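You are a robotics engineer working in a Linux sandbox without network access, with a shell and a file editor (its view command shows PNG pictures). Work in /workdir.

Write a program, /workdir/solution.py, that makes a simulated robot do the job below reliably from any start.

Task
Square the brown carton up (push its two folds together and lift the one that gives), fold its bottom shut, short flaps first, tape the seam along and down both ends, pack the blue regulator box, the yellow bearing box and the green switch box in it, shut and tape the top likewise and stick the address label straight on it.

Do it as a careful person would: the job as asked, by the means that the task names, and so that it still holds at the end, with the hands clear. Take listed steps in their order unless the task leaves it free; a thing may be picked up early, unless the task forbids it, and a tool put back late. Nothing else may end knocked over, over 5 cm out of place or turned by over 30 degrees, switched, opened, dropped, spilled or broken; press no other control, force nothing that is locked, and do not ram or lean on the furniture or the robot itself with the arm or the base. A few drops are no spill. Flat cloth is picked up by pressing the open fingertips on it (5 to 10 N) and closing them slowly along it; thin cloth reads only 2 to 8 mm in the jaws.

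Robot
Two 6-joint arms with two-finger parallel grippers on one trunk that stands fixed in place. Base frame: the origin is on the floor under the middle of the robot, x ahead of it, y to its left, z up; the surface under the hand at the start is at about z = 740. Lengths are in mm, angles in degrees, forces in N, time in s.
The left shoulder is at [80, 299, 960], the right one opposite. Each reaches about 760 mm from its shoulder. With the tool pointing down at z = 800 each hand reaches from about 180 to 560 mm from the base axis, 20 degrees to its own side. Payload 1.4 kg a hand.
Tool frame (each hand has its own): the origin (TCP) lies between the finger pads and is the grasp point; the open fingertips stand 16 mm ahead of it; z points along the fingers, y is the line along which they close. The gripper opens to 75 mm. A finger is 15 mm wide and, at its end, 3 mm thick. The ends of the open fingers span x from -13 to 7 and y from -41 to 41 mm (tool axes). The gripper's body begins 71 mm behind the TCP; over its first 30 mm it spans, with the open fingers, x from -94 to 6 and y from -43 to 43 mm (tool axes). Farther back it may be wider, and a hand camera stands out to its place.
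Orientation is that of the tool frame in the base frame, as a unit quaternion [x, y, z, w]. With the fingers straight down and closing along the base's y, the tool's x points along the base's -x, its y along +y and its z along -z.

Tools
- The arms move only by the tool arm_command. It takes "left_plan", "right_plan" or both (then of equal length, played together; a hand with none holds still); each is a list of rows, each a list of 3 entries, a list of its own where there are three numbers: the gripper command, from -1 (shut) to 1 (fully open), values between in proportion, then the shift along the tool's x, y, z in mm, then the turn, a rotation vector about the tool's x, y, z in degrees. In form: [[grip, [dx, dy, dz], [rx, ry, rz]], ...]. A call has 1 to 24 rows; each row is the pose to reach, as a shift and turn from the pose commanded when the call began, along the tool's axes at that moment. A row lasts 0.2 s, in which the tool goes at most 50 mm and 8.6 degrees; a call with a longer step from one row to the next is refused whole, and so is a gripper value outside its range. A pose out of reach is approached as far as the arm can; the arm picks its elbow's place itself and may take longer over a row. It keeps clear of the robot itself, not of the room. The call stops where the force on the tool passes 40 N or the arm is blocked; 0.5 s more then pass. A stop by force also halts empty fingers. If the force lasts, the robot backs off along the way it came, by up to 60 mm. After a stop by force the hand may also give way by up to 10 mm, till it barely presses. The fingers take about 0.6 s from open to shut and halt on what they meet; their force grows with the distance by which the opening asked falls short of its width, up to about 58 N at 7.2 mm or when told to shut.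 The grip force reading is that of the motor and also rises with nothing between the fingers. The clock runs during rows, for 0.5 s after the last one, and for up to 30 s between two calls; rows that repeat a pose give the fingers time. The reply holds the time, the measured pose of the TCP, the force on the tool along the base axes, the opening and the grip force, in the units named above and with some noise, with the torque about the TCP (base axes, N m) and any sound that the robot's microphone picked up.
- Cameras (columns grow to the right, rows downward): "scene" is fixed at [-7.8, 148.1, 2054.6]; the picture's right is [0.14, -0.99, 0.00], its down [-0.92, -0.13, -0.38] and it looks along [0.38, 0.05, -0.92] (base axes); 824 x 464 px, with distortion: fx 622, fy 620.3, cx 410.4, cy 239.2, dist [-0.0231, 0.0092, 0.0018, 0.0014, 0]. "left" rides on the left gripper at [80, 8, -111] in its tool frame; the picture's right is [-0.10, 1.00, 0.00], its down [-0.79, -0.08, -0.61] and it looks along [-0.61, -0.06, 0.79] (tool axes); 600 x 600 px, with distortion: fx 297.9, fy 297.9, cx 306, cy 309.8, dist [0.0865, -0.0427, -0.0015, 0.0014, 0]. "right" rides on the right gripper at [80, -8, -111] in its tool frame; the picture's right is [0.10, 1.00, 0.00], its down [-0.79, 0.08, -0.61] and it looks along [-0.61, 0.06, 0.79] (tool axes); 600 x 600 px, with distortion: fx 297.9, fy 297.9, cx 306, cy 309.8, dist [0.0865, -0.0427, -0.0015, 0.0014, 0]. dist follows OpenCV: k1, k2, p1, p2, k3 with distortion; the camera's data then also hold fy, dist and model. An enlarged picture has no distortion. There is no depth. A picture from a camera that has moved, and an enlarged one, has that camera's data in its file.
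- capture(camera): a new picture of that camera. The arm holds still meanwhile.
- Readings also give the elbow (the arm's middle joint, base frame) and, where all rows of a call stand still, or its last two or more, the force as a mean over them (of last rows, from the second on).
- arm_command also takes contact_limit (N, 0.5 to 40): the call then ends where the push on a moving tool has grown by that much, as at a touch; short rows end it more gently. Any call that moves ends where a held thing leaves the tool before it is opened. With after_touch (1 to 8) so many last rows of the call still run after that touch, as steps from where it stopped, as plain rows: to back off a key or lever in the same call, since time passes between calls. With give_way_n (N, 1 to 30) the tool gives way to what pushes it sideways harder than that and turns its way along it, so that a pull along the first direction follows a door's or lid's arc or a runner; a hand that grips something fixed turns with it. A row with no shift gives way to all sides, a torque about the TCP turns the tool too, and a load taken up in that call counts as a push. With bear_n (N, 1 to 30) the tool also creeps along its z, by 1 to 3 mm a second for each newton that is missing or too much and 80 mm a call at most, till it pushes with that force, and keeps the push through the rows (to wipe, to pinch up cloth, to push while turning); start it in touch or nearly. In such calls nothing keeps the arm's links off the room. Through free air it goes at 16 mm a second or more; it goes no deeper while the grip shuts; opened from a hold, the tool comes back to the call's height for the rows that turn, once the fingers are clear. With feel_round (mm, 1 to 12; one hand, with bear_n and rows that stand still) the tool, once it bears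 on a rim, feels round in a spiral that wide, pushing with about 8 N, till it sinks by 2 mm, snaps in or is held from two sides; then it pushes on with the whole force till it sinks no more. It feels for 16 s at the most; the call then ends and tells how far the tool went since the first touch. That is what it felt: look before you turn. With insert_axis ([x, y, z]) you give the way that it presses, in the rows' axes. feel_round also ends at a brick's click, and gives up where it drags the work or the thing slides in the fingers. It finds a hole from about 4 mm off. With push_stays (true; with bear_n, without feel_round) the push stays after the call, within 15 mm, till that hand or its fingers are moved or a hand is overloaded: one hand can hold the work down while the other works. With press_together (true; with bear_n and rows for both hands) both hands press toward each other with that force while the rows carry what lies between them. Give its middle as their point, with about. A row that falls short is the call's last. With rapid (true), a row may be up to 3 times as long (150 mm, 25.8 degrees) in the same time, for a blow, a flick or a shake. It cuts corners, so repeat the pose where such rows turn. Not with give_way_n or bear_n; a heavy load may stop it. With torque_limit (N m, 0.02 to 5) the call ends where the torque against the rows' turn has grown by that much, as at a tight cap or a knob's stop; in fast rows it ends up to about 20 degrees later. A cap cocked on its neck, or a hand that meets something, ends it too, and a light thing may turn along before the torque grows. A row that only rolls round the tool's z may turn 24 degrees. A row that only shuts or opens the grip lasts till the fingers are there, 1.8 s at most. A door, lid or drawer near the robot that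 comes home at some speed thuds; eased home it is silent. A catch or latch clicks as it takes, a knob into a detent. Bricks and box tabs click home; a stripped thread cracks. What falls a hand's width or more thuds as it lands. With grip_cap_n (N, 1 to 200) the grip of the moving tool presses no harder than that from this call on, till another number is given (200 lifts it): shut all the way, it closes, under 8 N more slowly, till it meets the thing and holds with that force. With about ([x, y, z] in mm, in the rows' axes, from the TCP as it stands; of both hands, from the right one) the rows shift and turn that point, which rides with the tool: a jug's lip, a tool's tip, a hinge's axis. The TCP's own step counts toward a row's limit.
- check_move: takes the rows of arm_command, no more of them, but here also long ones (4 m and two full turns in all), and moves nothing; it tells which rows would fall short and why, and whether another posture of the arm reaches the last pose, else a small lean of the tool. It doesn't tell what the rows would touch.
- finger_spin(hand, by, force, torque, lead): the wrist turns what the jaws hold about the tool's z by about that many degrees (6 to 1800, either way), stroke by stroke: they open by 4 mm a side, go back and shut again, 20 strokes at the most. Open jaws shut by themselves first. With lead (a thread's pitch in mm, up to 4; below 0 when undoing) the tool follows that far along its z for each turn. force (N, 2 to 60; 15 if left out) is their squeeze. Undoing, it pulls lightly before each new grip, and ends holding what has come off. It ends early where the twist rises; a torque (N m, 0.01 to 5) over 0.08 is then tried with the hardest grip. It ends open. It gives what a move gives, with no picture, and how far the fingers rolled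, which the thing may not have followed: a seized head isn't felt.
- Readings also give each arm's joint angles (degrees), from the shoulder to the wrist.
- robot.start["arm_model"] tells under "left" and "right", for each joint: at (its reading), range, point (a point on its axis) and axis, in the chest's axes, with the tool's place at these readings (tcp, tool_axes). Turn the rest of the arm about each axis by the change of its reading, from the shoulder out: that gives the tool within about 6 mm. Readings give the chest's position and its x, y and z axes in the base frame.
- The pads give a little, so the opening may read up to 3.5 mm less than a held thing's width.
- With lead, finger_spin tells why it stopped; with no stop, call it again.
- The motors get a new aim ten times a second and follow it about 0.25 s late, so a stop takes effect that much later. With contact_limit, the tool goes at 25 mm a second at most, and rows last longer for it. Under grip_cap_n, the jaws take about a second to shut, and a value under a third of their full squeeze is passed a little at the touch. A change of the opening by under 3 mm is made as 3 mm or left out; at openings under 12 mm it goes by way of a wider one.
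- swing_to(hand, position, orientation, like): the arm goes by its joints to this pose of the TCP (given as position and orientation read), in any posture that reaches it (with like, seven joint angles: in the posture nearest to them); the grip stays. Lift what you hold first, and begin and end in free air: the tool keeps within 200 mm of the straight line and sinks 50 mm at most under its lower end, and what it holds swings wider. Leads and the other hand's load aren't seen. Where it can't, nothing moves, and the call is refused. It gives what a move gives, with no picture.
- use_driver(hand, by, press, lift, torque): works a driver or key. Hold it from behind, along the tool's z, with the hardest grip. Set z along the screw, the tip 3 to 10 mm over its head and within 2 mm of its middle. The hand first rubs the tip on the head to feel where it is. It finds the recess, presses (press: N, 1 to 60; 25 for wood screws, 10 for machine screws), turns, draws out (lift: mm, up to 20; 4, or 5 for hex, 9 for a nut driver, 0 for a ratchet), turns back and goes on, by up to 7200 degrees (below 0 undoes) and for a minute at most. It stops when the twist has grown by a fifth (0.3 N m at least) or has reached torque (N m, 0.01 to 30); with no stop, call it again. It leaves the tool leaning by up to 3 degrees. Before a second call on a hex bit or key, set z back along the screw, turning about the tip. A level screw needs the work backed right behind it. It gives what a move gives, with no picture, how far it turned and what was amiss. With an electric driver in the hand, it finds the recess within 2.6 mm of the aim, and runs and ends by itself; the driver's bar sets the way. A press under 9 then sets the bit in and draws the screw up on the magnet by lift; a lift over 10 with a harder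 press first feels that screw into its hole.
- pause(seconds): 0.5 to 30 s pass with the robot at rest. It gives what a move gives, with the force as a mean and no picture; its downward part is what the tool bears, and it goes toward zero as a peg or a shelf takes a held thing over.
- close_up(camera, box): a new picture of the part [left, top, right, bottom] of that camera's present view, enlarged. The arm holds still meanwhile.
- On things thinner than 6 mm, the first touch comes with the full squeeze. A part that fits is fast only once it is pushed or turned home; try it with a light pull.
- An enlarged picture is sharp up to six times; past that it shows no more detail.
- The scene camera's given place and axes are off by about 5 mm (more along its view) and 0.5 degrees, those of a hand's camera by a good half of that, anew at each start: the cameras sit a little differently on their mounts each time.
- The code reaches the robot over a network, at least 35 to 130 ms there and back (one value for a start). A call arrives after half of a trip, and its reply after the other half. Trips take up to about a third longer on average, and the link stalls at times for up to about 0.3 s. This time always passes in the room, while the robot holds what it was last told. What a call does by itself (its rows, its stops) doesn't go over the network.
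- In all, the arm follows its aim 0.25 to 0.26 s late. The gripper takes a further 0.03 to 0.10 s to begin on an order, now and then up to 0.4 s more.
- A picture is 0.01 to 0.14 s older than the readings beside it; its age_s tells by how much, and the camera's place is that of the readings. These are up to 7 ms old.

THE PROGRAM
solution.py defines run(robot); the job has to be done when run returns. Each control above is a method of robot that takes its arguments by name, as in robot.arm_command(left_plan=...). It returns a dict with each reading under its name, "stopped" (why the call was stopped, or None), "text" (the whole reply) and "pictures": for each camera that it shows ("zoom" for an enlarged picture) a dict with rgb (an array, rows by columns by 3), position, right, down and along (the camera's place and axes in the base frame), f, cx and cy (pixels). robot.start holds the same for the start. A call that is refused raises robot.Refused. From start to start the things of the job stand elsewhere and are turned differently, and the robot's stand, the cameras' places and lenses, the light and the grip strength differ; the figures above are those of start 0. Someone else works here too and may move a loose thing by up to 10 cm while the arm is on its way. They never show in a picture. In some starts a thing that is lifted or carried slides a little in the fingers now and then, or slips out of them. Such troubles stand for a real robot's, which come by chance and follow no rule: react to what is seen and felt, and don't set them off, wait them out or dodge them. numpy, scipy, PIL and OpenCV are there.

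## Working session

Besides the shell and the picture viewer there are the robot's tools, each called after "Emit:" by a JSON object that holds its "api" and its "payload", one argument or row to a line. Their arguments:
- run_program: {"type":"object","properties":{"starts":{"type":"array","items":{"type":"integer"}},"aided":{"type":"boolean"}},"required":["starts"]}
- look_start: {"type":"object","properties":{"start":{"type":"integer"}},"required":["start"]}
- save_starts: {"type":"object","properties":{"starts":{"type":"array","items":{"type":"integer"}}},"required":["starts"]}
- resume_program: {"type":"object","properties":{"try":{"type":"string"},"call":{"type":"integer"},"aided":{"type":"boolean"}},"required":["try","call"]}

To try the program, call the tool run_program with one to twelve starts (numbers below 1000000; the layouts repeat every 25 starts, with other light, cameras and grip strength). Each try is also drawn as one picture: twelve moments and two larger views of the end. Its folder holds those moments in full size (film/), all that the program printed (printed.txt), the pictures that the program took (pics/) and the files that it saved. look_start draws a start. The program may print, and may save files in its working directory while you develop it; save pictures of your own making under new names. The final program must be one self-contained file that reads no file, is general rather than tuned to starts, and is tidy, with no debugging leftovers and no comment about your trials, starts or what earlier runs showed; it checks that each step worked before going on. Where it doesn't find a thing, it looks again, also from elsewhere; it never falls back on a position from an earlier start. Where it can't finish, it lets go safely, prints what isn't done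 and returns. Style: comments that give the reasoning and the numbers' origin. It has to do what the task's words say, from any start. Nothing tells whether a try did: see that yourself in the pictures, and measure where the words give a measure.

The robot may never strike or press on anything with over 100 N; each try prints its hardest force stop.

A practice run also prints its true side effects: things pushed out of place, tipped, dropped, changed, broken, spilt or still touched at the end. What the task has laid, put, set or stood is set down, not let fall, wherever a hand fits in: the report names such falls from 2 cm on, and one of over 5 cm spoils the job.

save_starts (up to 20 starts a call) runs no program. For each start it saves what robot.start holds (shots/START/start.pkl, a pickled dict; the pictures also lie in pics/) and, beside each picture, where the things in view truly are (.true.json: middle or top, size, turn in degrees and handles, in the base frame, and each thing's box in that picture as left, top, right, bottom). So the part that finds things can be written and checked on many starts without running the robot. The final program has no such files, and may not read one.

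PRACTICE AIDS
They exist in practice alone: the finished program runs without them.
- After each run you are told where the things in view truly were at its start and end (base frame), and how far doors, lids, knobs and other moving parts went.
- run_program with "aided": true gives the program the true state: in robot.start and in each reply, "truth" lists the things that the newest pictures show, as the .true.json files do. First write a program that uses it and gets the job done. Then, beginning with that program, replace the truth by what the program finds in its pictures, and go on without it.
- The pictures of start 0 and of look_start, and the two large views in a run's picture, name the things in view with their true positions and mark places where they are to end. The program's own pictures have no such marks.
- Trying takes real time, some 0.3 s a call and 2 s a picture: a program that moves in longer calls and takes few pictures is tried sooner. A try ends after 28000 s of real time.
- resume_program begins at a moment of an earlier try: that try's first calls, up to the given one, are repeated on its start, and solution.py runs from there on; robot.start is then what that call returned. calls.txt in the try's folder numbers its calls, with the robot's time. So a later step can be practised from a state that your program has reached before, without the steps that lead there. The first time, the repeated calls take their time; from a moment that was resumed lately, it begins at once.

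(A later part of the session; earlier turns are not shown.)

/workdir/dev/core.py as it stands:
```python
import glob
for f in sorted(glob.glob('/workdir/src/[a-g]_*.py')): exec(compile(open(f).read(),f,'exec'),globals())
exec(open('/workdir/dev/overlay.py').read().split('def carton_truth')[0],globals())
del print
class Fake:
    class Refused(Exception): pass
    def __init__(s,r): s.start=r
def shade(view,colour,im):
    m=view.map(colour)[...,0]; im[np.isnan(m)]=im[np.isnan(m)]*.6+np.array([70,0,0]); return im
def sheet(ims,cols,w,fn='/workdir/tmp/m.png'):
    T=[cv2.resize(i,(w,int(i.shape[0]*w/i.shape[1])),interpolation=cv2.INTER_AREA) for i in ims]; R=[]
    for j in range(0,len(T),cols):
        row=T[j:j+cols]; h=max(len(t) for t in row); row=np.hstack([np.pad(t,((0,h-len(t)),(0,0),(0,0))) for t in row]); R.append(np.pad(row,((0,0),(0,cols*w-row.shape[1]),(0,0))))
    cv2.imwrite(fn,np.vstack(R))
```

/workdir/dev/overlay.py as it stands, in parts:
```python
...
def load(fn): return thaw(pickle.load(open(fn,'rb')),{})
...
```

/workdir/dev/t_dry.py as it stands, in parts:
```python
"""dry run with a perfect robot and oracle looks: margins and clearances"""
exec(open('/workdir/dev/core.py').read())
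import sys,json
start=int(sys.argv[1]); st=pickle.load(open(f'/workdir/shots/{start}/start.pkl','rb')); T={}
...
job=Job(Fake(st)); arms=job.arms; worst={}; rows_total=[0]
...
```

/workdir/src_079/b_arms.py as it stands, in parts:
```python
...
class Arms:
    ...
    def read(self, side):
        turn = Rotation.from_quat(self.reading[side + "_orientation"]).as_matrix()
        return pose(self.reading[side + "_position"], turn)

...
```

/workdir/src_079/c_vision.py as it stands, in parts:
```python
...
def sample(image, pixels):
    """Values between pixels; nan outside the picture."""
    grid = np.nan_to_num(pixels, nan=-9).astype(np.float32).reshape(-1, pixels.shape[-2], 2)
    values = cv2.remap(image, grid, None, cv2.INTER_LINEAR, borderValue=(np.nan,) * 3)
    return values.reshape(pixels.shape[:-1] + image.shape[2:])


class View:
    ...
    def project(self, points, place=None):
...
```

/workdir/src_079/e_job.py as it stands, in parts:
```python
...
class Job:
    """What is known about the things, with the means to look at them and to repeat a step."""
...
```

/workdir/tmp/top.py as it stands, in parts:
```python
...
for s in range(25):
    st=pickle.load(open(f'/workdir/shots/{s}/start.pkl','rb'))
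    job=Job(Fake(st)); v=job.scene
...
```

View /workdir/tmp/m.png

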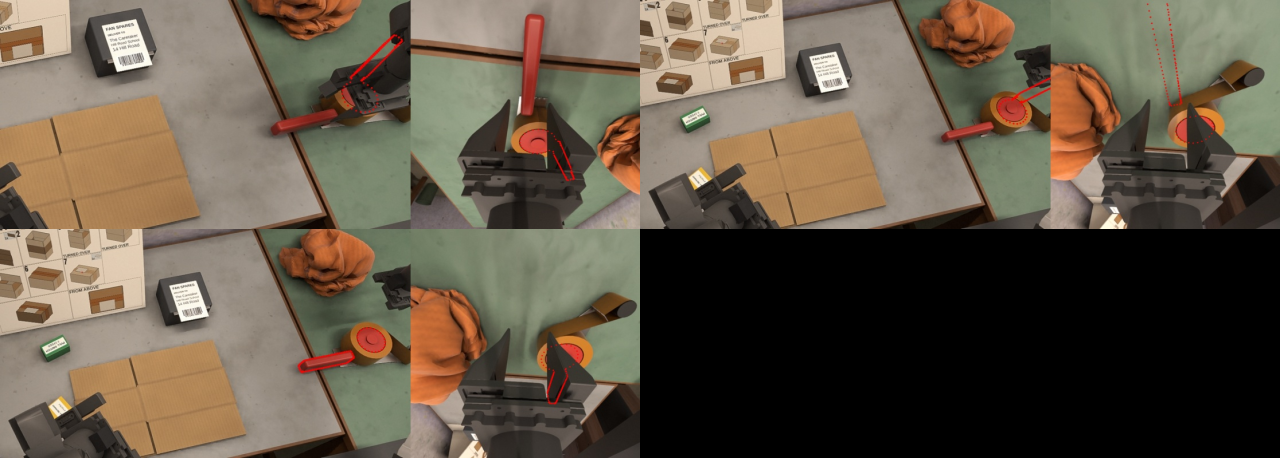

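```bash
cd /workdir && cat > tmp/t_case.py <<'E'
exec(open('/workdir/dev/core.py').read())
import json
ims=[]
for s in range(25):
    r=pickle.load(open(f'shots/{s}/start.pkl','rb')); job=Job(Fake(r)); w=job.scene
    x,y=np.meshgrid(np.arange(900,150,-3.),np.arange(800,200,-3.),indexing='ij')
    im=np.nan_to_num(sample(w.rgb.astype(np.float32),w.project(np.dstack([x,y,0*x+900]))))[...,::-1].astype(np.uint8).copy()
    for yy in(535,585,635): cv2.line(im,(int((800-yy)/3),0),(int((800-yy)/3),25),(0,0,255),1); cv2.line(im,(int((800-yy)/3),100),(int((800-yy)/3),115),(0,0,255),1)
    cv2.putText(im,str(s),(150,20),0,.6,(0,255,255),2); ims.append(im)
sheet(ims,7,200)
E
python3 tmp/t_case.py; cat dev/t_dry.py; cat dev/sub.py; cat dev/bench.py | head -30
```

```text
"""dry run with a perfect robot and oracle looks: margins and clearances"""
exec(open('/workdir/dev/core.py').read())
import sys,json
start=int(sys.argv[1]); st=pickle.load(open(f'/workdir/shots/{start}/start.pkl','rb')); T={}
for f in glob.glob(f'/workdir/shots/{start}/pics/*.true.json'):
    for t in json.load(open(f))['things']: T[t['name']]=t
job=Job(Fake(st)); arms=job.arms; worst={}; rows_total=[0]
def where():
    f=sys._getframe(2)
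    while f.f_code.co_name in('move','travel','settle','fingers','rest','lift','play','<dictcomp>','<listcomp>'): f=f.f_back
    return f'{D.index}:{f.f_code.co_name}:{f.f_lineno}'
def play(self,rows,**k):
    self.reading=dict(self.reading); n=max(map(len,rows.values())); rows_total[0]+=n+3
    for i in range(0,n,2):
        q={s:joints_for(s,rows[s][i]) if s in rows else self.true_joints(s) for s in SIDES}
        c=clearance(self.balls('left',q['left'])+(0,0,1000,0),[],self.balls('right',q['right'])+(0,0,1000,0))
        if c<15: key=('arms',where()); worst[key]=min(worst.get(key,99),round(c))
        if sys._getframe(2).f_code.co_name=='travel':
          for s in rows:
            c=clearance(self.balls(s,q[s]),self.blocks.values(),np.array([[0,0,0,0.]]))
            if c<5: key=('room',s,where()); worst[key]=min(worst.get(key,99),round(c))
    for s,p in rows.items():
        self.aim[s]=p[-1]; self.reading[s+'_position']=p[-1][:3,3]; self.reading[s+'_orientation']=Rotation.from_matrix(p[-1][:3,:3]).as_quat(); self.reading[s+'_joint angles']=np.insert(joints_for(s,p[-1]),2,0)
        self.reading[s+'_opening']=self.jaws[s] or D.width
    self.moves+=1
Arms.play=play; Arms.call=lambda *a,**k:None; D.width=2.8
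_c=Arms.command
def command(self,side,U):
    m=margin(side,U)
    if m<2: key=('margin',side,where()); 
    if m<2 and m<worst.get(key,(99,))[0]: worst[key]=(round(float(m),1),joints_for(side,U).round(),'off',np.round(gap(self.calibration.correction(side,joints_for(side,_c(self,side,U)))@_c(self,side,U),U)))
    return _c(self,side,U)
Arms.command=command
i=T['brown carton inside']; y=i['yaw']+90
job.carton.values=np.r_[np.array(i['top'][:2])+45*np.array([cosd(y),sind(y)]),y]
g=T.get('red tape gun',dict(centre=(500,-220),yaw=10)); job.gun.values=np.r_[g['centre'][:2],g['yaw']]; l=T['address label']; job.label.values=np.r_[l['centre'][:2],l['yaw']+90]
for b in job.boxes: b.true=np.r_[T[b.name]['centre'][:2],T[b.name]['yaw']]
def sight(self,*things,**k):
    t=things[0]
    if isinstance(t,Box) and t.true is not None: t.values=t.true; t.true=None; t.last=None
    elif isinstance(t,Box) and (t.values==(500,350,0)).all(): t.values=t.last
    D.width=getattr(t,'width',2.8) or 2.8; t.last=t.values
    self.arms.blocks[t.name]=t.block(); return t
Job.sight=sight; Job.picture=Job.views=lambda *a:[]
_lg=Job.let_go
def let_go(self,side,o): t=self.held[side][0]; _lg(self,side,o); t.last=t.values
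Job.let_go=let_go
EDGE=[271,217,316,245,230,235,226,320,310,232,265,330,259,214,260,270,322,361,245,270,220,270,337,265,315][start]
table_edge=lambda v: spot(EDGE,0) if start!=18 else spot(0,0,-33)@pose((205,0,0))
class V:
    def hide_behind(*a): pass
Job.picture=lambda *a:V(); Arms.heard=lambda *a:True
fit=lambda m,v,*a,**k:(0 if isinstance(m,Label) else 1,v); is_packed=lambda *a:True; colour_on=lambda *a:0
strokes=[0]
def tape_seen(job):
    if not job.carton.taped: strokes[0]=0
    return [strokes[0]>0,strokes[0]>0,strokes[0]>1]
_rg=run_gun
def run_gun(*a): strokes[0]+=1; _rg(*a)
_w=Arms.where
exec(open('/workdir/src/f_steps.py').read().split('def open_up')[1].split('def astride')[0].join(['def open_up','']).replace('< span - 12','< span + 999'))
steps=[s for part in plan(job).values() for s in part]
for D.index,s in enumerate(steps):
    if len(sys.argv)>2 and D.index>=int(sys.argv[2]): break
    job.do(*s)
for k,v in worst.items(): print(*k,v)
print('robot time',rows_total[0]*.2)
def sub(fn,a,b,n=1):
    fn='/workdir/src/'+[f for f in __import__('os').listdir('/workdir/src') if f.startswith(fn)][0] if len(fn)==1 else fn
    s=open(fn).read(); assert s.count(a)==n,(fn,a,s.count(a)); open(fn,'w').write(s.replace(a,b))
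# bench.py run... : redo every carton look with the present code; errors against truth
exec(open('/workdir/dev/core.py').read())
import sys,time,re
for run in sys.argv[1:]:
    L=open(f'/workdir/runs/{run}/log.txt').read(); E=[];out=[];bad=[]
    for s in re.findall(r'see (\d+) Carton#(\d) (\w+) s=([\d.]+) \[([^\]]+)\].*TRUE mid\[([^\]]+)\](.*)',L):
        d=load(f'/workdir/runs/{run}/v{int(s[0]):04d}.pkl'); ms=[Carton(m.values,m.lying,m.other_end,m.taped) for m in d['models']]
        sup,v,m=locate(ms,d['views'],d['radius'],d['turn']); t=np.array(s[5].split(),float); o=np.array(s[4].split(),float)
        E.append([*(v[:2]-t[:2]),*(o[:2]-t[:2]),sup,float(s[3]),int(s[0])])
        if ms.index(m)!=int(s[1]): bad.append(f'{s[0]}:{s[1]}->{ms.index(m)} {v} {s[6][-70:]}')
    E=np.array(E); n=E[:,:2]-np.median(E[:,:2],0); o=E[:,2:4]-np.median(E[:,2:4],0)
    print(run,len(E),'new rms',np.sqrt((n**2).mean(0)).round(2),'old',np.sqrt((o**2).mean(0)).round(2),'support',E[:,4].mean().round(3),E[:,4].min().round(2),'old',E[:,5].mean().round(3),E[:,5].min())
    print('  worst',[(int(E[i,6]),n[i].round().tolist(),round(E[i,4],2)) for i in np.argsort(-norm(n))[:6]])
    for b in bad: print('  ',b)
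```

View /workdir/tmp/m.png

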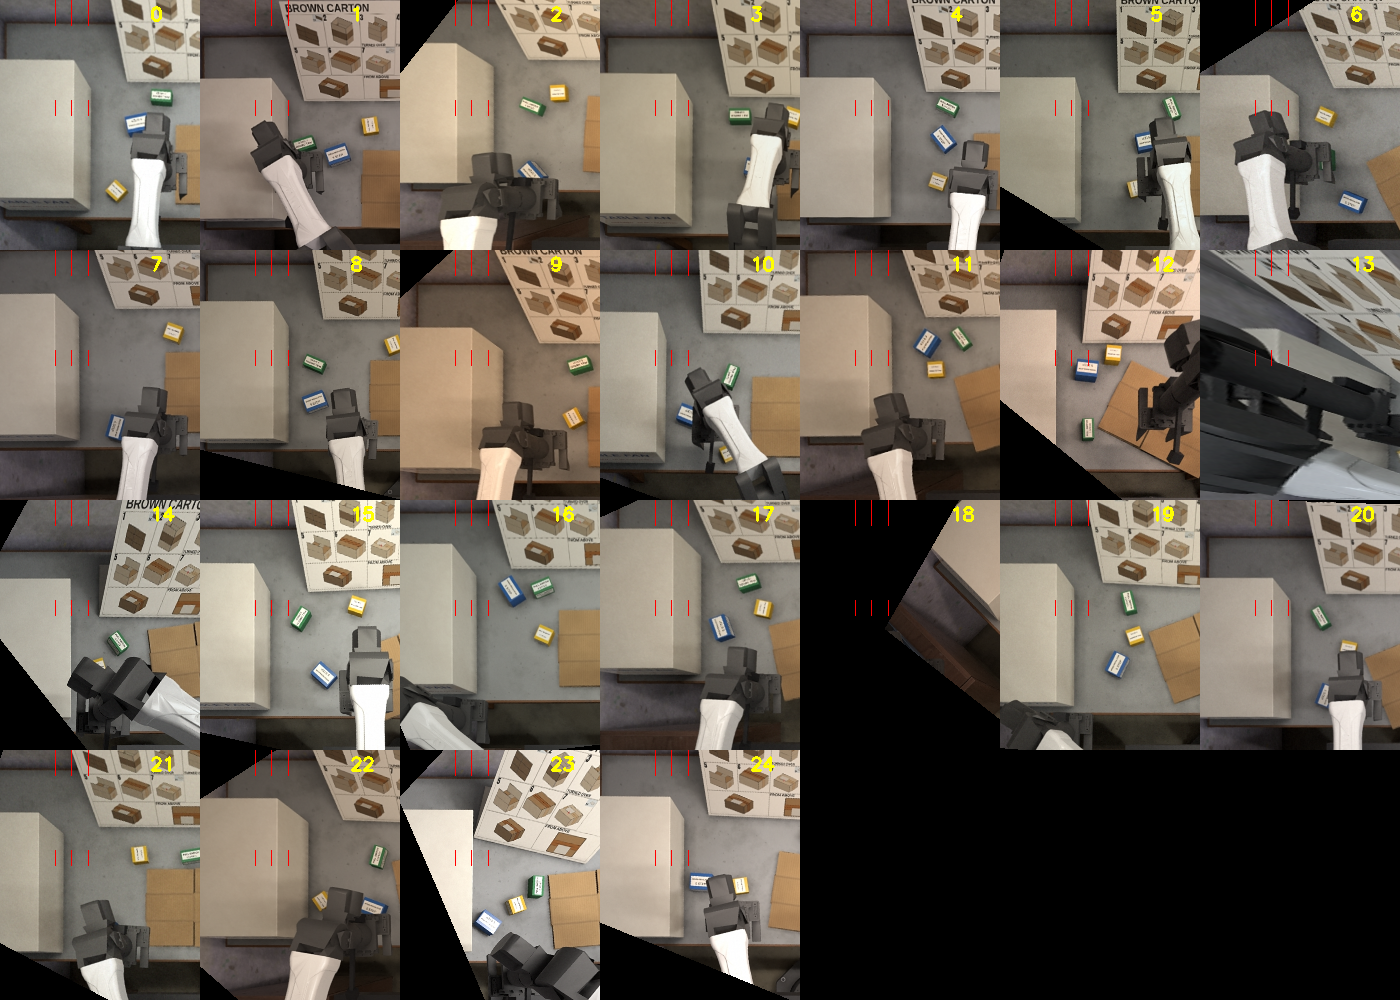

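```bash
cd /workdir; ls; wc -l src/*; cat src/a_geometry.py src/b_arms.py
```

```text
__pycache__
dev
pics
runs
shots
solution.py
src
src_077
src_079
start0
tmp
  119 src/a_geometry.py
  333 src/b_arms.py
  376 src/c_vision.py
  209 src/d_things.py
  145 src/e_job.py
  717 src/f_steps.py
   44 src/g_run.py
 1943 total
"""Square up a flat carton, tape its bottom, pack three boxes, tape its top and label it.

Lengths are in mm, angles in degrees and forces in N. Poses are 4 x 4 matrices in the base
frame unless a name says otherwise.

Three ideas carry the program:
  * The arms' readings are off by up to 2.5 degrees a joint, so they and the cameras are first
    calibrated on the flat carton. All plans are made in that true space.
  * The arms are soft and feel little. A force is made by commanding the pose that the joints'
    stiffness needs for it (see `pressing`), not by feedback.
  * Things are found by fitting the outline of a model to their colour in several pictures.
    Every step looks before it acts and looks again to see that it worked.
"""
import itertools

import cv2
import numpy as np
from scipy.spatial.transform import Rotation

SIDES = ("left", "right")
SIGN = {"left": 1, "right": -1}  # the side of the base's y on which an arm stands
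TABLE = 740.0  # height of the table, from the robot's description
X, Y, Z = np.eye(3)


class Setback(Exception):
    """Something went other than planned; the step may look again and start over."""


# ---------------------------------------------------------------------------- geometry

def sind(a):
    return np.sin(np.radians(a))


def cosd(a):
    return np.cos(np.radians(a))


def norm(v):
    return np.linalg.norm(v, axis=-1)


def unit(v):
    v = np.asarray(v, float)
    return v / (norm(v)[..., None] + 1e-12)


def wrap(angle, period=360):
    return (angle + period / 2) % period - period / 2


def ramp(value, zero, one):
    """A soft threshold: 0 at `zero`, 1 at `one`."""
    return np.clip((value - zero) / (one - zero), 0, 1)


def rot(axis, angle):
    """The matrix of a turn about a unit axis."""
    x, y, z = axis
    k = np.array([[0, -z, y], [z, 0, -x], [-y, x, 0]])
    return np.eye(3) + sind(angle) * k + (1 - cosd(angle)) * k @ k


def rot_by(vector):
    return rot(unit(vector), norm(vector))


def turn_of(R):
    return np.degrees(Rotation.from_matrix(R).as_rotvec())


def pose(p=(0, 0, 0), R=None):
    T = np.eye(4)
    T[:3, 3] = p
    if R is not None:
        T[:3, :3] = R
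    return T


def spot(x, y, yaw=0, z=TABLE):
    """A level frame."""
    return pose((x, y, z), rot(Z, yaw))


def raised(T, height):
    return pose((0, 0, height)) @ T


def inverse(T):
    return pose(-T[:3, :3].T @ T[:3, 3], T[:3, :3].T)


def at(T, points):
    return np.asarray(points, float) @ T[:3, :3].T + T[:3, 3]


def yaw_of(T):
    return np.degrees(np.arctan2(T[1, 0], T[0, 0]))


def axes(z, x):
    """The orientation with this z axis and its x axis as near to `x` as can be."""
    z = unit(z)
    x = unit(x - np.dot(x, z) * z)
    return np.column_stack([x, np.cross(z, x), z])


def blend(A, B, t):
    turn = turn_of(B[:3, :3] @ A[:3, :3].T)
    return pose(A[:3, 3] * (1 - t) + B[:3, 3] * t, rot_by(turn * t) @ A[:3, :3])


def gap(A, B):
    """Distance and angle between two poses."""
    return norm(A[:3, 3] - B[:3, 3]), norm(turn_of(A[:3, :3].T @ B[:3, :3]))


DOWN = axes(-Z, -X)  # fingers straight down, closing along the base's y


# ---------------------------------------------------------------------------- kinematics
# From robot.start["arm_model"]: a base turn, three parallel joints, a wrist yaw and a roll.
# The readings' third entry is no joint and is left out.

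UPPER_ARM, FOREARM, WRIST_LINK = 264.0, 252.2, 74.0
ELBOW_CROOK = 13.76  # the forearm's bend: the arm is straight at this elbow reading
WRIST_TO_TCP = np.array([44.3, 0, 166.0])
# The elbow stays 15 degrees bent; any straighter, the robot may bend it the wrong way.
LOWEST = np.array([-148, -88, ELBOW_CROOK + 15, -88, 2, -118])
HIGHEST = np.array([173, 118, 175, 88, 178, 118])
# N m per radian, from how far the joints trail under the tape gun's weight.
STIFFNESS = np.array([80, 80, 80, 10, 10, 10.0])

FINGERTIP = (-3, 0, 16)  # the middle of the fingers' ends, in the tool frame
FINGER_BACK = (7, 0, 16)  # the end of their straight side; the other side slopes away


def arm_base(side):
    return np.array([60.0, 300 * SIGN[side], 960])


def links(side, q):
    """The tool's pose, and the places of shoulder, elbow and the two wrist joints."""
    s = -SIGN[side]
    heading = rot(Z, s * q[0])
    pitch = q[1] + q[2] + q[3]
    points = [arm_base(side) + 20 * heading[:, 0]]
    for length, a in ((UPPER_ARM, q[1]), (FOREARM, q[1] + q[2] - ELBOW_CROOK), (WRIST_LINK, pitch)):
        points.append(points[-1] + length * (sind(a) * heading[:, 0] + cosd(a) * Z))
    R = heading @ rot(Y, pitch) @ rot(X, s * (q[4] - 90)) @ rot(Z, s * q[5])
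    return pose(points[-1] + R @ WRIST_TO_TCP, R), np.array(points)


def tool_at(side, q):
    return links(side, q)[0]


def own_weight(side, q):
    """The torques on the three parallel joints from 8 N at elbow and wrist and 10 N in the hand."""
    T, points = links(side, q)
    out = np.vstack([points[:3], at(T, (-44, 0, -100))]) @ unit(points[0] - arm_base(side))
    return np.triu(out - out[:3, None]) @ (0, 8, 8, 10) / 1000


def joints_for(side, T):
    """The elbow-up joint angles for a pose. Out of reach, the elbow comes out past straight."""
    s = -SIGN[side]
    wrist = at(T, -WRIST_TO_TCP) - arm_base(side)
    heading = np.degrees(np.arctan2(wrist[1], wrist[0]))
    R = rot(Z, -heading) @ T[:3, :3]
    pitch = wrap(np.degrees(np.arctan2(R[0, 2], R[2, 2])) - 150) + 150
    yaw = -np.degrees(np.arcsin(np.clip(R[1, 2], -1, 1)))
    rest = (rot(Y, pitch) @ rot(X, yaw)).T @ R
    roll = np.degrees(np.arctan2(rest[1, 0], rest[0, 0]))
    out = norm(wrist[:2]) - 20 - WRIST_LINK * sind(pitch)
    up = wrist[2] - WRIST_LINK * cosd(pitch)
    span = np.hypot(out, up)
    bend = np.arccos(np.clip((span ** 2 - UPPER_ARM ** 2 - FOREARM ** 2)
                             / (2 * UPPER_ARM * FOREARM), -1, 1))
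    shoulder = np.degrees(np.arctan2(out, up)
                          - np.arctan2(FOREARM * np.sin(bend), UPPER_ARM + FOREARM * np.cos(bend)))
    elbow = np.degrees(bend) + ELBOW_CROOK
    too_far = max(0, span - UPPER_ARM - FOREARM)
    return np.array([s * heading, shoulder, elbow - too_far / 4, pitch - shoulder - elbow,
                     90 + s * yaw, s * roll])


def margin(side, T):
    """Degrees left to the nearest joint's end at this pose; below 0 it is out of reach."""
    q = joints_for(side, T)
    return min((q - LOWEST).min(), (HIGHEST - q).min())


def with_point(place, R, point=FINGERTIP):
    """The pose of this orientation that brings a point of the tool to a place."""
    return pose(np.asarray(place, float) - R @ point, R)


def bearing(side, T, *loads):
    """The command that leaves the soft arm at T under outer loads, each (place, force)."""
    q = joints_for(side, T)
    here = tool_at(side, q)
    torque = np.zeros(6)
    for i, step in enumerate(np.eye(6) * 0.01):
        moved = tool_at(side, q + step) @ inverse(here)
        work = sum((at(moved, place) - place) @ force for place, force in loads)
        torque[i] = work / 1000 / np.radians(0.01)
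    return tool_at(side, q - np.degrees(torque / STIFFNESS)) @ inverse(here) @ T


def pressing(side, T, force, point=FINGERTIP):
    """The command with which a point of the tool, held up at T, pushes with this force."""
    return bearing(side, T, (at(T, point), -np.asarray(force, float)))


def leaned(side, T, point=FINGERTIP):
    """T tipped outward about a point of the tool, as little as it takes to come within reach."""
    outward = unit((T[:3, 3] - arm_base(side)) * (1, 1, 0))
    for lean in range(0, 61, 3):
        tipped = with_point(at(T, point), rot(np.cross(outward, Z), lean) @ T[:3, :3], point)
        if margin(side, tipped) > 5:
            return tipped
    return T


def hand_balls(opening):
    """Balls (x, y, z, radius) that cover the gripper, in the tool frame."""
    half = opening / 2
    return np.array([ball for s in (1, -1) for ball in (
        (-3, s * (half + 2), 7, 12), (-9, s * (half + 5), -15, 19), (-22, s * (half + 8), -43, 30),
        (-18, s * 28, -80, 30), (-68, s * 25, -78, 30))] + [(-44, 0, -118, 36)])


CAMERA_BALLS = np.array([(80, 0, -125, 22), (50, 0, -135, 13), (20, 0, -140, 15)])


def moved_balls(T, balls):
    return np.c_[at(T, balls[:, :3]), balls[:, 3]]


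def arm_balls(side, q):
    """Balls that cover an arm from the shoulder to the wrist."""
    shoulder, elbow, pitch_joint, yaw_joint = links(side, q)[1]
    centres = np.vstack([np.linspace(shoulder, elbow, 5), np.linspace(elbow, pitch_joint, 6)[1:],
                         yaw_joint])
    return np.c_[centres, [55] * 5 + [45] * 4 + [50, 48]]


def clearance(balls, blocks, others):
    """The least room between balls and the table, blocks (pose, half sizes) and other balls."""
    room = [balls[:, 2] - TABLE, (norm(balls[:, None, :3] - others[:, :3]) - others[:, 3]).min(1)]
    for T, half in blocks:
        beyond = np.abs(at(inverse(T), balls[:, :3])) - half
        room.append(norm(np.maximum(beyond, 0)) + np.minimum(beyond.max(1), 0))
    return (np.min(room, axis=0) - balls[:, 3]).min()


# ---------------------------------------------------------------------------- moving the arms

def other(side):
    return SIDES[side == "left"]


def both(make):
    """A pose or a list of poses for each hand, as the arguments of a move."""
    return {side: make(side) for side in SIDES}


HAND_CAMERA = np.array([80, 0, -111])  # in the tool frame
SIGHT = rot(Y, -16) @ Z  # the middle of its free view: 22 degrees above the fingertips


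def looking(eye, target, roll=0):
    """The tool's pose with its camera at `eye`; at roll 0 the fingers are beyond the target."""
    R = axes(np.subtract(target, eye), -Z) @ rot(Z, roll) @ rot(Y, 16)
    return with_point(eye, R, HAND_CAMERA)


def viewpoint(side, target, swing=0):
    """A pose in reach from which the hand's camera looks down on a place."""
    back = rot(Z, swing) @ unit((arm_base(side) - target) * (1, 1, 0))
    poses = [looking(target + back * distance + 290 * Z, target, roll)
             for distance in range(100, 400, 40) for roll in (0, 30, -30)]
    return next((T for T in poses if margin(side, T) > 8), REST[side])


# Beside the work, out of the scene camera's way and with the whole carton in the hands' view.
REST = both(lambda side: looking((230, 390 * SIGN[side], 1050), (425, 0, 850), 15 * SIGN[side]))


class Arms:
    """Moves the hands to true poses, keeping count of what the robot was last told."""

    ROW = 0.2  # s a row lasts

    def __init__(self, robot, calibration):
        self.robot, self.calibration = robot, calibration
        self.reading = robot.start
        self.aim = both(self.read)  # commands are relative to the last one, so it has to be known
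        self.adrift = set(SIDES)  # hands whose aim is known only to within the joints' friction
        self.jaws = both(self.opening)
        self.carried = both(lambda side: np.zeros((0, 4)))  # balls round a held thing
        self.blocks = {}  # what stands in the way, by name
        self.moves = 0  # tells whether anything may have changed since a look

    def call(self, name, **arguments):
        try:
            reply = getattr(self.robot, name)(**arguments)
        except self.robot.Refused as refusal:
            raise Setback(f"the robot refused: {refusal}")
        if "left_position" in reply:
            self.reading = reply
        return reply

    def read(self, side):
        turn = Rotation.from_quat(self.reading[side + "_orientation"]).as_matrix()
        return pose(self.reading[side + "_position"], turn)

    def read_joints(self, side):
        return np.delete(self.reading[side + "_joint angles"], 2)

    def opening(self, side):
        return self.reading[side + "_opening"]

    def heard(self, sound):
        """Whether the microphone picked this up during the last call."""
        return any(line.startswith("heard") and sound in line for line in self.reading["text"].split("\n"))

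    def true_joints(self, side):
        q = self.read_joints(side)
        return q + self.calibration.offsets(side, q)

    def where(self, side):
        """Where the tool truly is."""
        return self.calibration.correction(side, self.read_joints(side)) @ self.read(side)

    def goal(self, side):
        """Where the tool would truly be if nothing held it back."""
        return self.calibration.correction(side, joints_for(side, self.aim[side])) @ self.aim[side]

    def command(self, side, T):
        """What the robot has to be told for a true pose; cut back to the joints' ranges."""
        q = joints_for(side, T)
        q[2] = max(q[2], ELBOW_CROOK)
        q -= self.calibration.offsets(side, q)
        # Shoulder and wrist make up for the elbow, so that the tool merely falls short.
        q += max(LOWEST[2] - q[2], 0) * np.array([0, -0.5, 1, -0.5, 0, 0])
        return tool_at(side, np.clip(q, LOWEST, HIGHEST))

    def balls(self, side, q):
        on_tool = np.vstack([hand_balls(self.jaws[side]), CAMERA_BALLS, self.carried[side]])
        return np.vstack([moved_balls(tool_at(side, q), on_tool), arm_balls(side, q)])

    def move(self, speed=150, turn=35, jaws=None, wait=0, **ways):
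        """Go straight through the poses given for each hand, both keeping step.

        `jaws` gives openings by hand, `wait` the seconds to stay at the end. A stop is a Setback.
        """
        ways = {side: [self.command(side, T) for T in np.reshape(way, (-1, 4, 4))]
                for side, way in ways.items()}
        rows = {side: [self.aim[side]] for side in ways}
        for i in range(max(map(len, ways.values()))):
            legs = {side: (rows[side][-1], way[min(i, len(way) - 1)]) for side, way in ways.items()}
            seconds = max(max(np.divide(gap(*leg), (speed, turn))) for leg in legs.values())
            # Near full reach a short way is a wide turn of the joints, which trail unevenly.
            swing = max(np.abs(joints_for(side, A) - joints_for(side, B)).max() for side, (A, B) in legs.items())
            count = int(max(seconds, swing / 45) / self.ROW) + 1
            for side, leg in legs.items():
                rows[side] += [blend(*leg, (k + 1) / count) for k in range(count)]
        self.jaws.update(jaws or {})
        self.play({side: path[1:] + path[-1:] * round(wait / self.ROW)
                   for side, path in rows.items()})

    def play(self, rows, **options):
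        """Send commands row by row, in calls of the 24 rows that the robot takes at most."""
        for first in range(0, max(map(len, rows.values())), 24):
            plans = {}
            for side, path in rows.items():
                steps = [inverse(self.aim[side]) @ T for T in path[first:first + 24]]
                grip = float(np.clip(self.jaws[side] / 37.5 - 1, -1, 1))
                plans[side + "_plan"] = [[grip, T[:3, 3].round(2).tolist(),
                                          turn_of(T[:3, :3]).round(3).tolist()] for T in steps]
            reply = self.call("arm_command", **plans, **options)
            self.moves += 1
            fell_short = "out of reach" in reply["text"]
            for side, path in rows.items():
                # After a stop the robot takes the measured pose as its command.
                self.aim[side] = self.read(side) if reply["stopped"] else path[first:first + 24][-1]
            if reply["stopped"] or fell_short:
                self.adrift |= set(rows)
            if reply["stopped"]:
                raise Setback(f"the arm stopped: {reply['stopped']}")

    def fingers(self, side, opening, force=None):
        """Set the jaws and give them the second they take; returns the opening reached."""
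        self.jaws[side] = opening
        self.play({side: [self.aim[side]] * 5}, **({"grip_cap_n": force} if force else {}))
        return self.opening(side)

    def settle(self, side, T, **options):
        """Go to T and make up for what friction left of the way (8 mm with a level hand)."""
        self.move(**{side: T}, **options)
        short = T[:3, 3] - self.where(side)[:3, 3]
        if norm(short) > 25:
            raise Setback(f"something is in the {side} hand's way")
        if norm(short) > 2:
            self.move(**{side: pose(short) @ T}, **options)

    def route(self, side, T, others):
        """Joint angles on a short way to T that keeps 20 mm clear, or comes nearest to that."""
        def detours(end):
            return [], [raised(end, 70)], [pose((-30, 60 * SIGN[side], 130)) @ end]

        start = self.goal(side)
        blocks = list(self.blocks.values())
        least, best = np.inf, None
        for vias in itertools.product(detours(start), ([], [REST[side]]), detours(T)):
            stops = [start, *(leaned(side, V) for V in sum(vias, [])), T]
            stops = np.clip([joints_for(side, stop) for stop in stops], LOWEST, HIGHEST)
            way = [q for a, b in zip(stops, stops[1:])
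                   for q in np.linspace(a, b, int(np.abs(b - a).max() / 4) + 2)[1:]]
            cost = 30 * len(way)
            for q in way:
                if cost < least:
                    cost += max(20 - clearance(self.balls(side, q), blocks, others), 0) ** 2
            if cost < least:
                least, best = cost, way
        return best

    def travel(self, jaws=None, **goals):
        """Take the hands through free air, by their joints and round what is in the way."""
        self.jaws.update(jaws or {})
        ways = {}
        for side, T in goals.items():
            mate = other(side)
            there = joints_for(mate, goals[mate]) if mate in goals else self.true_joints(mate)
            ways[side] = [tool_at(side, q) for q in self.route(side, T, self.balls(mate, there))]
        self.move(speed=230, turn=42, **ways)
        for side in self.adrift & set(goals):
            # swing_to is the one absolute command, so it makes the aim known again.
            aim = self.aim[side]
            self.call("swing_to", hand=side, position=aim[:3, 3].tolist(),
                      orientation=Rotation.from_matrix(aim[:3, :3]).as_quat().tolist(),
                      like=list(self.reading[side + "_joint angles"]))
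            self.adrift.remove(side)

    def rest(self, *sides):
        sides = [side for side in sides or SIDES
                 if side in self.adrift or max(gap(self.goal(side), REST[side])) > 15]
        if sides:
            self.travel(**{side: REST[side] for side in sides})
```

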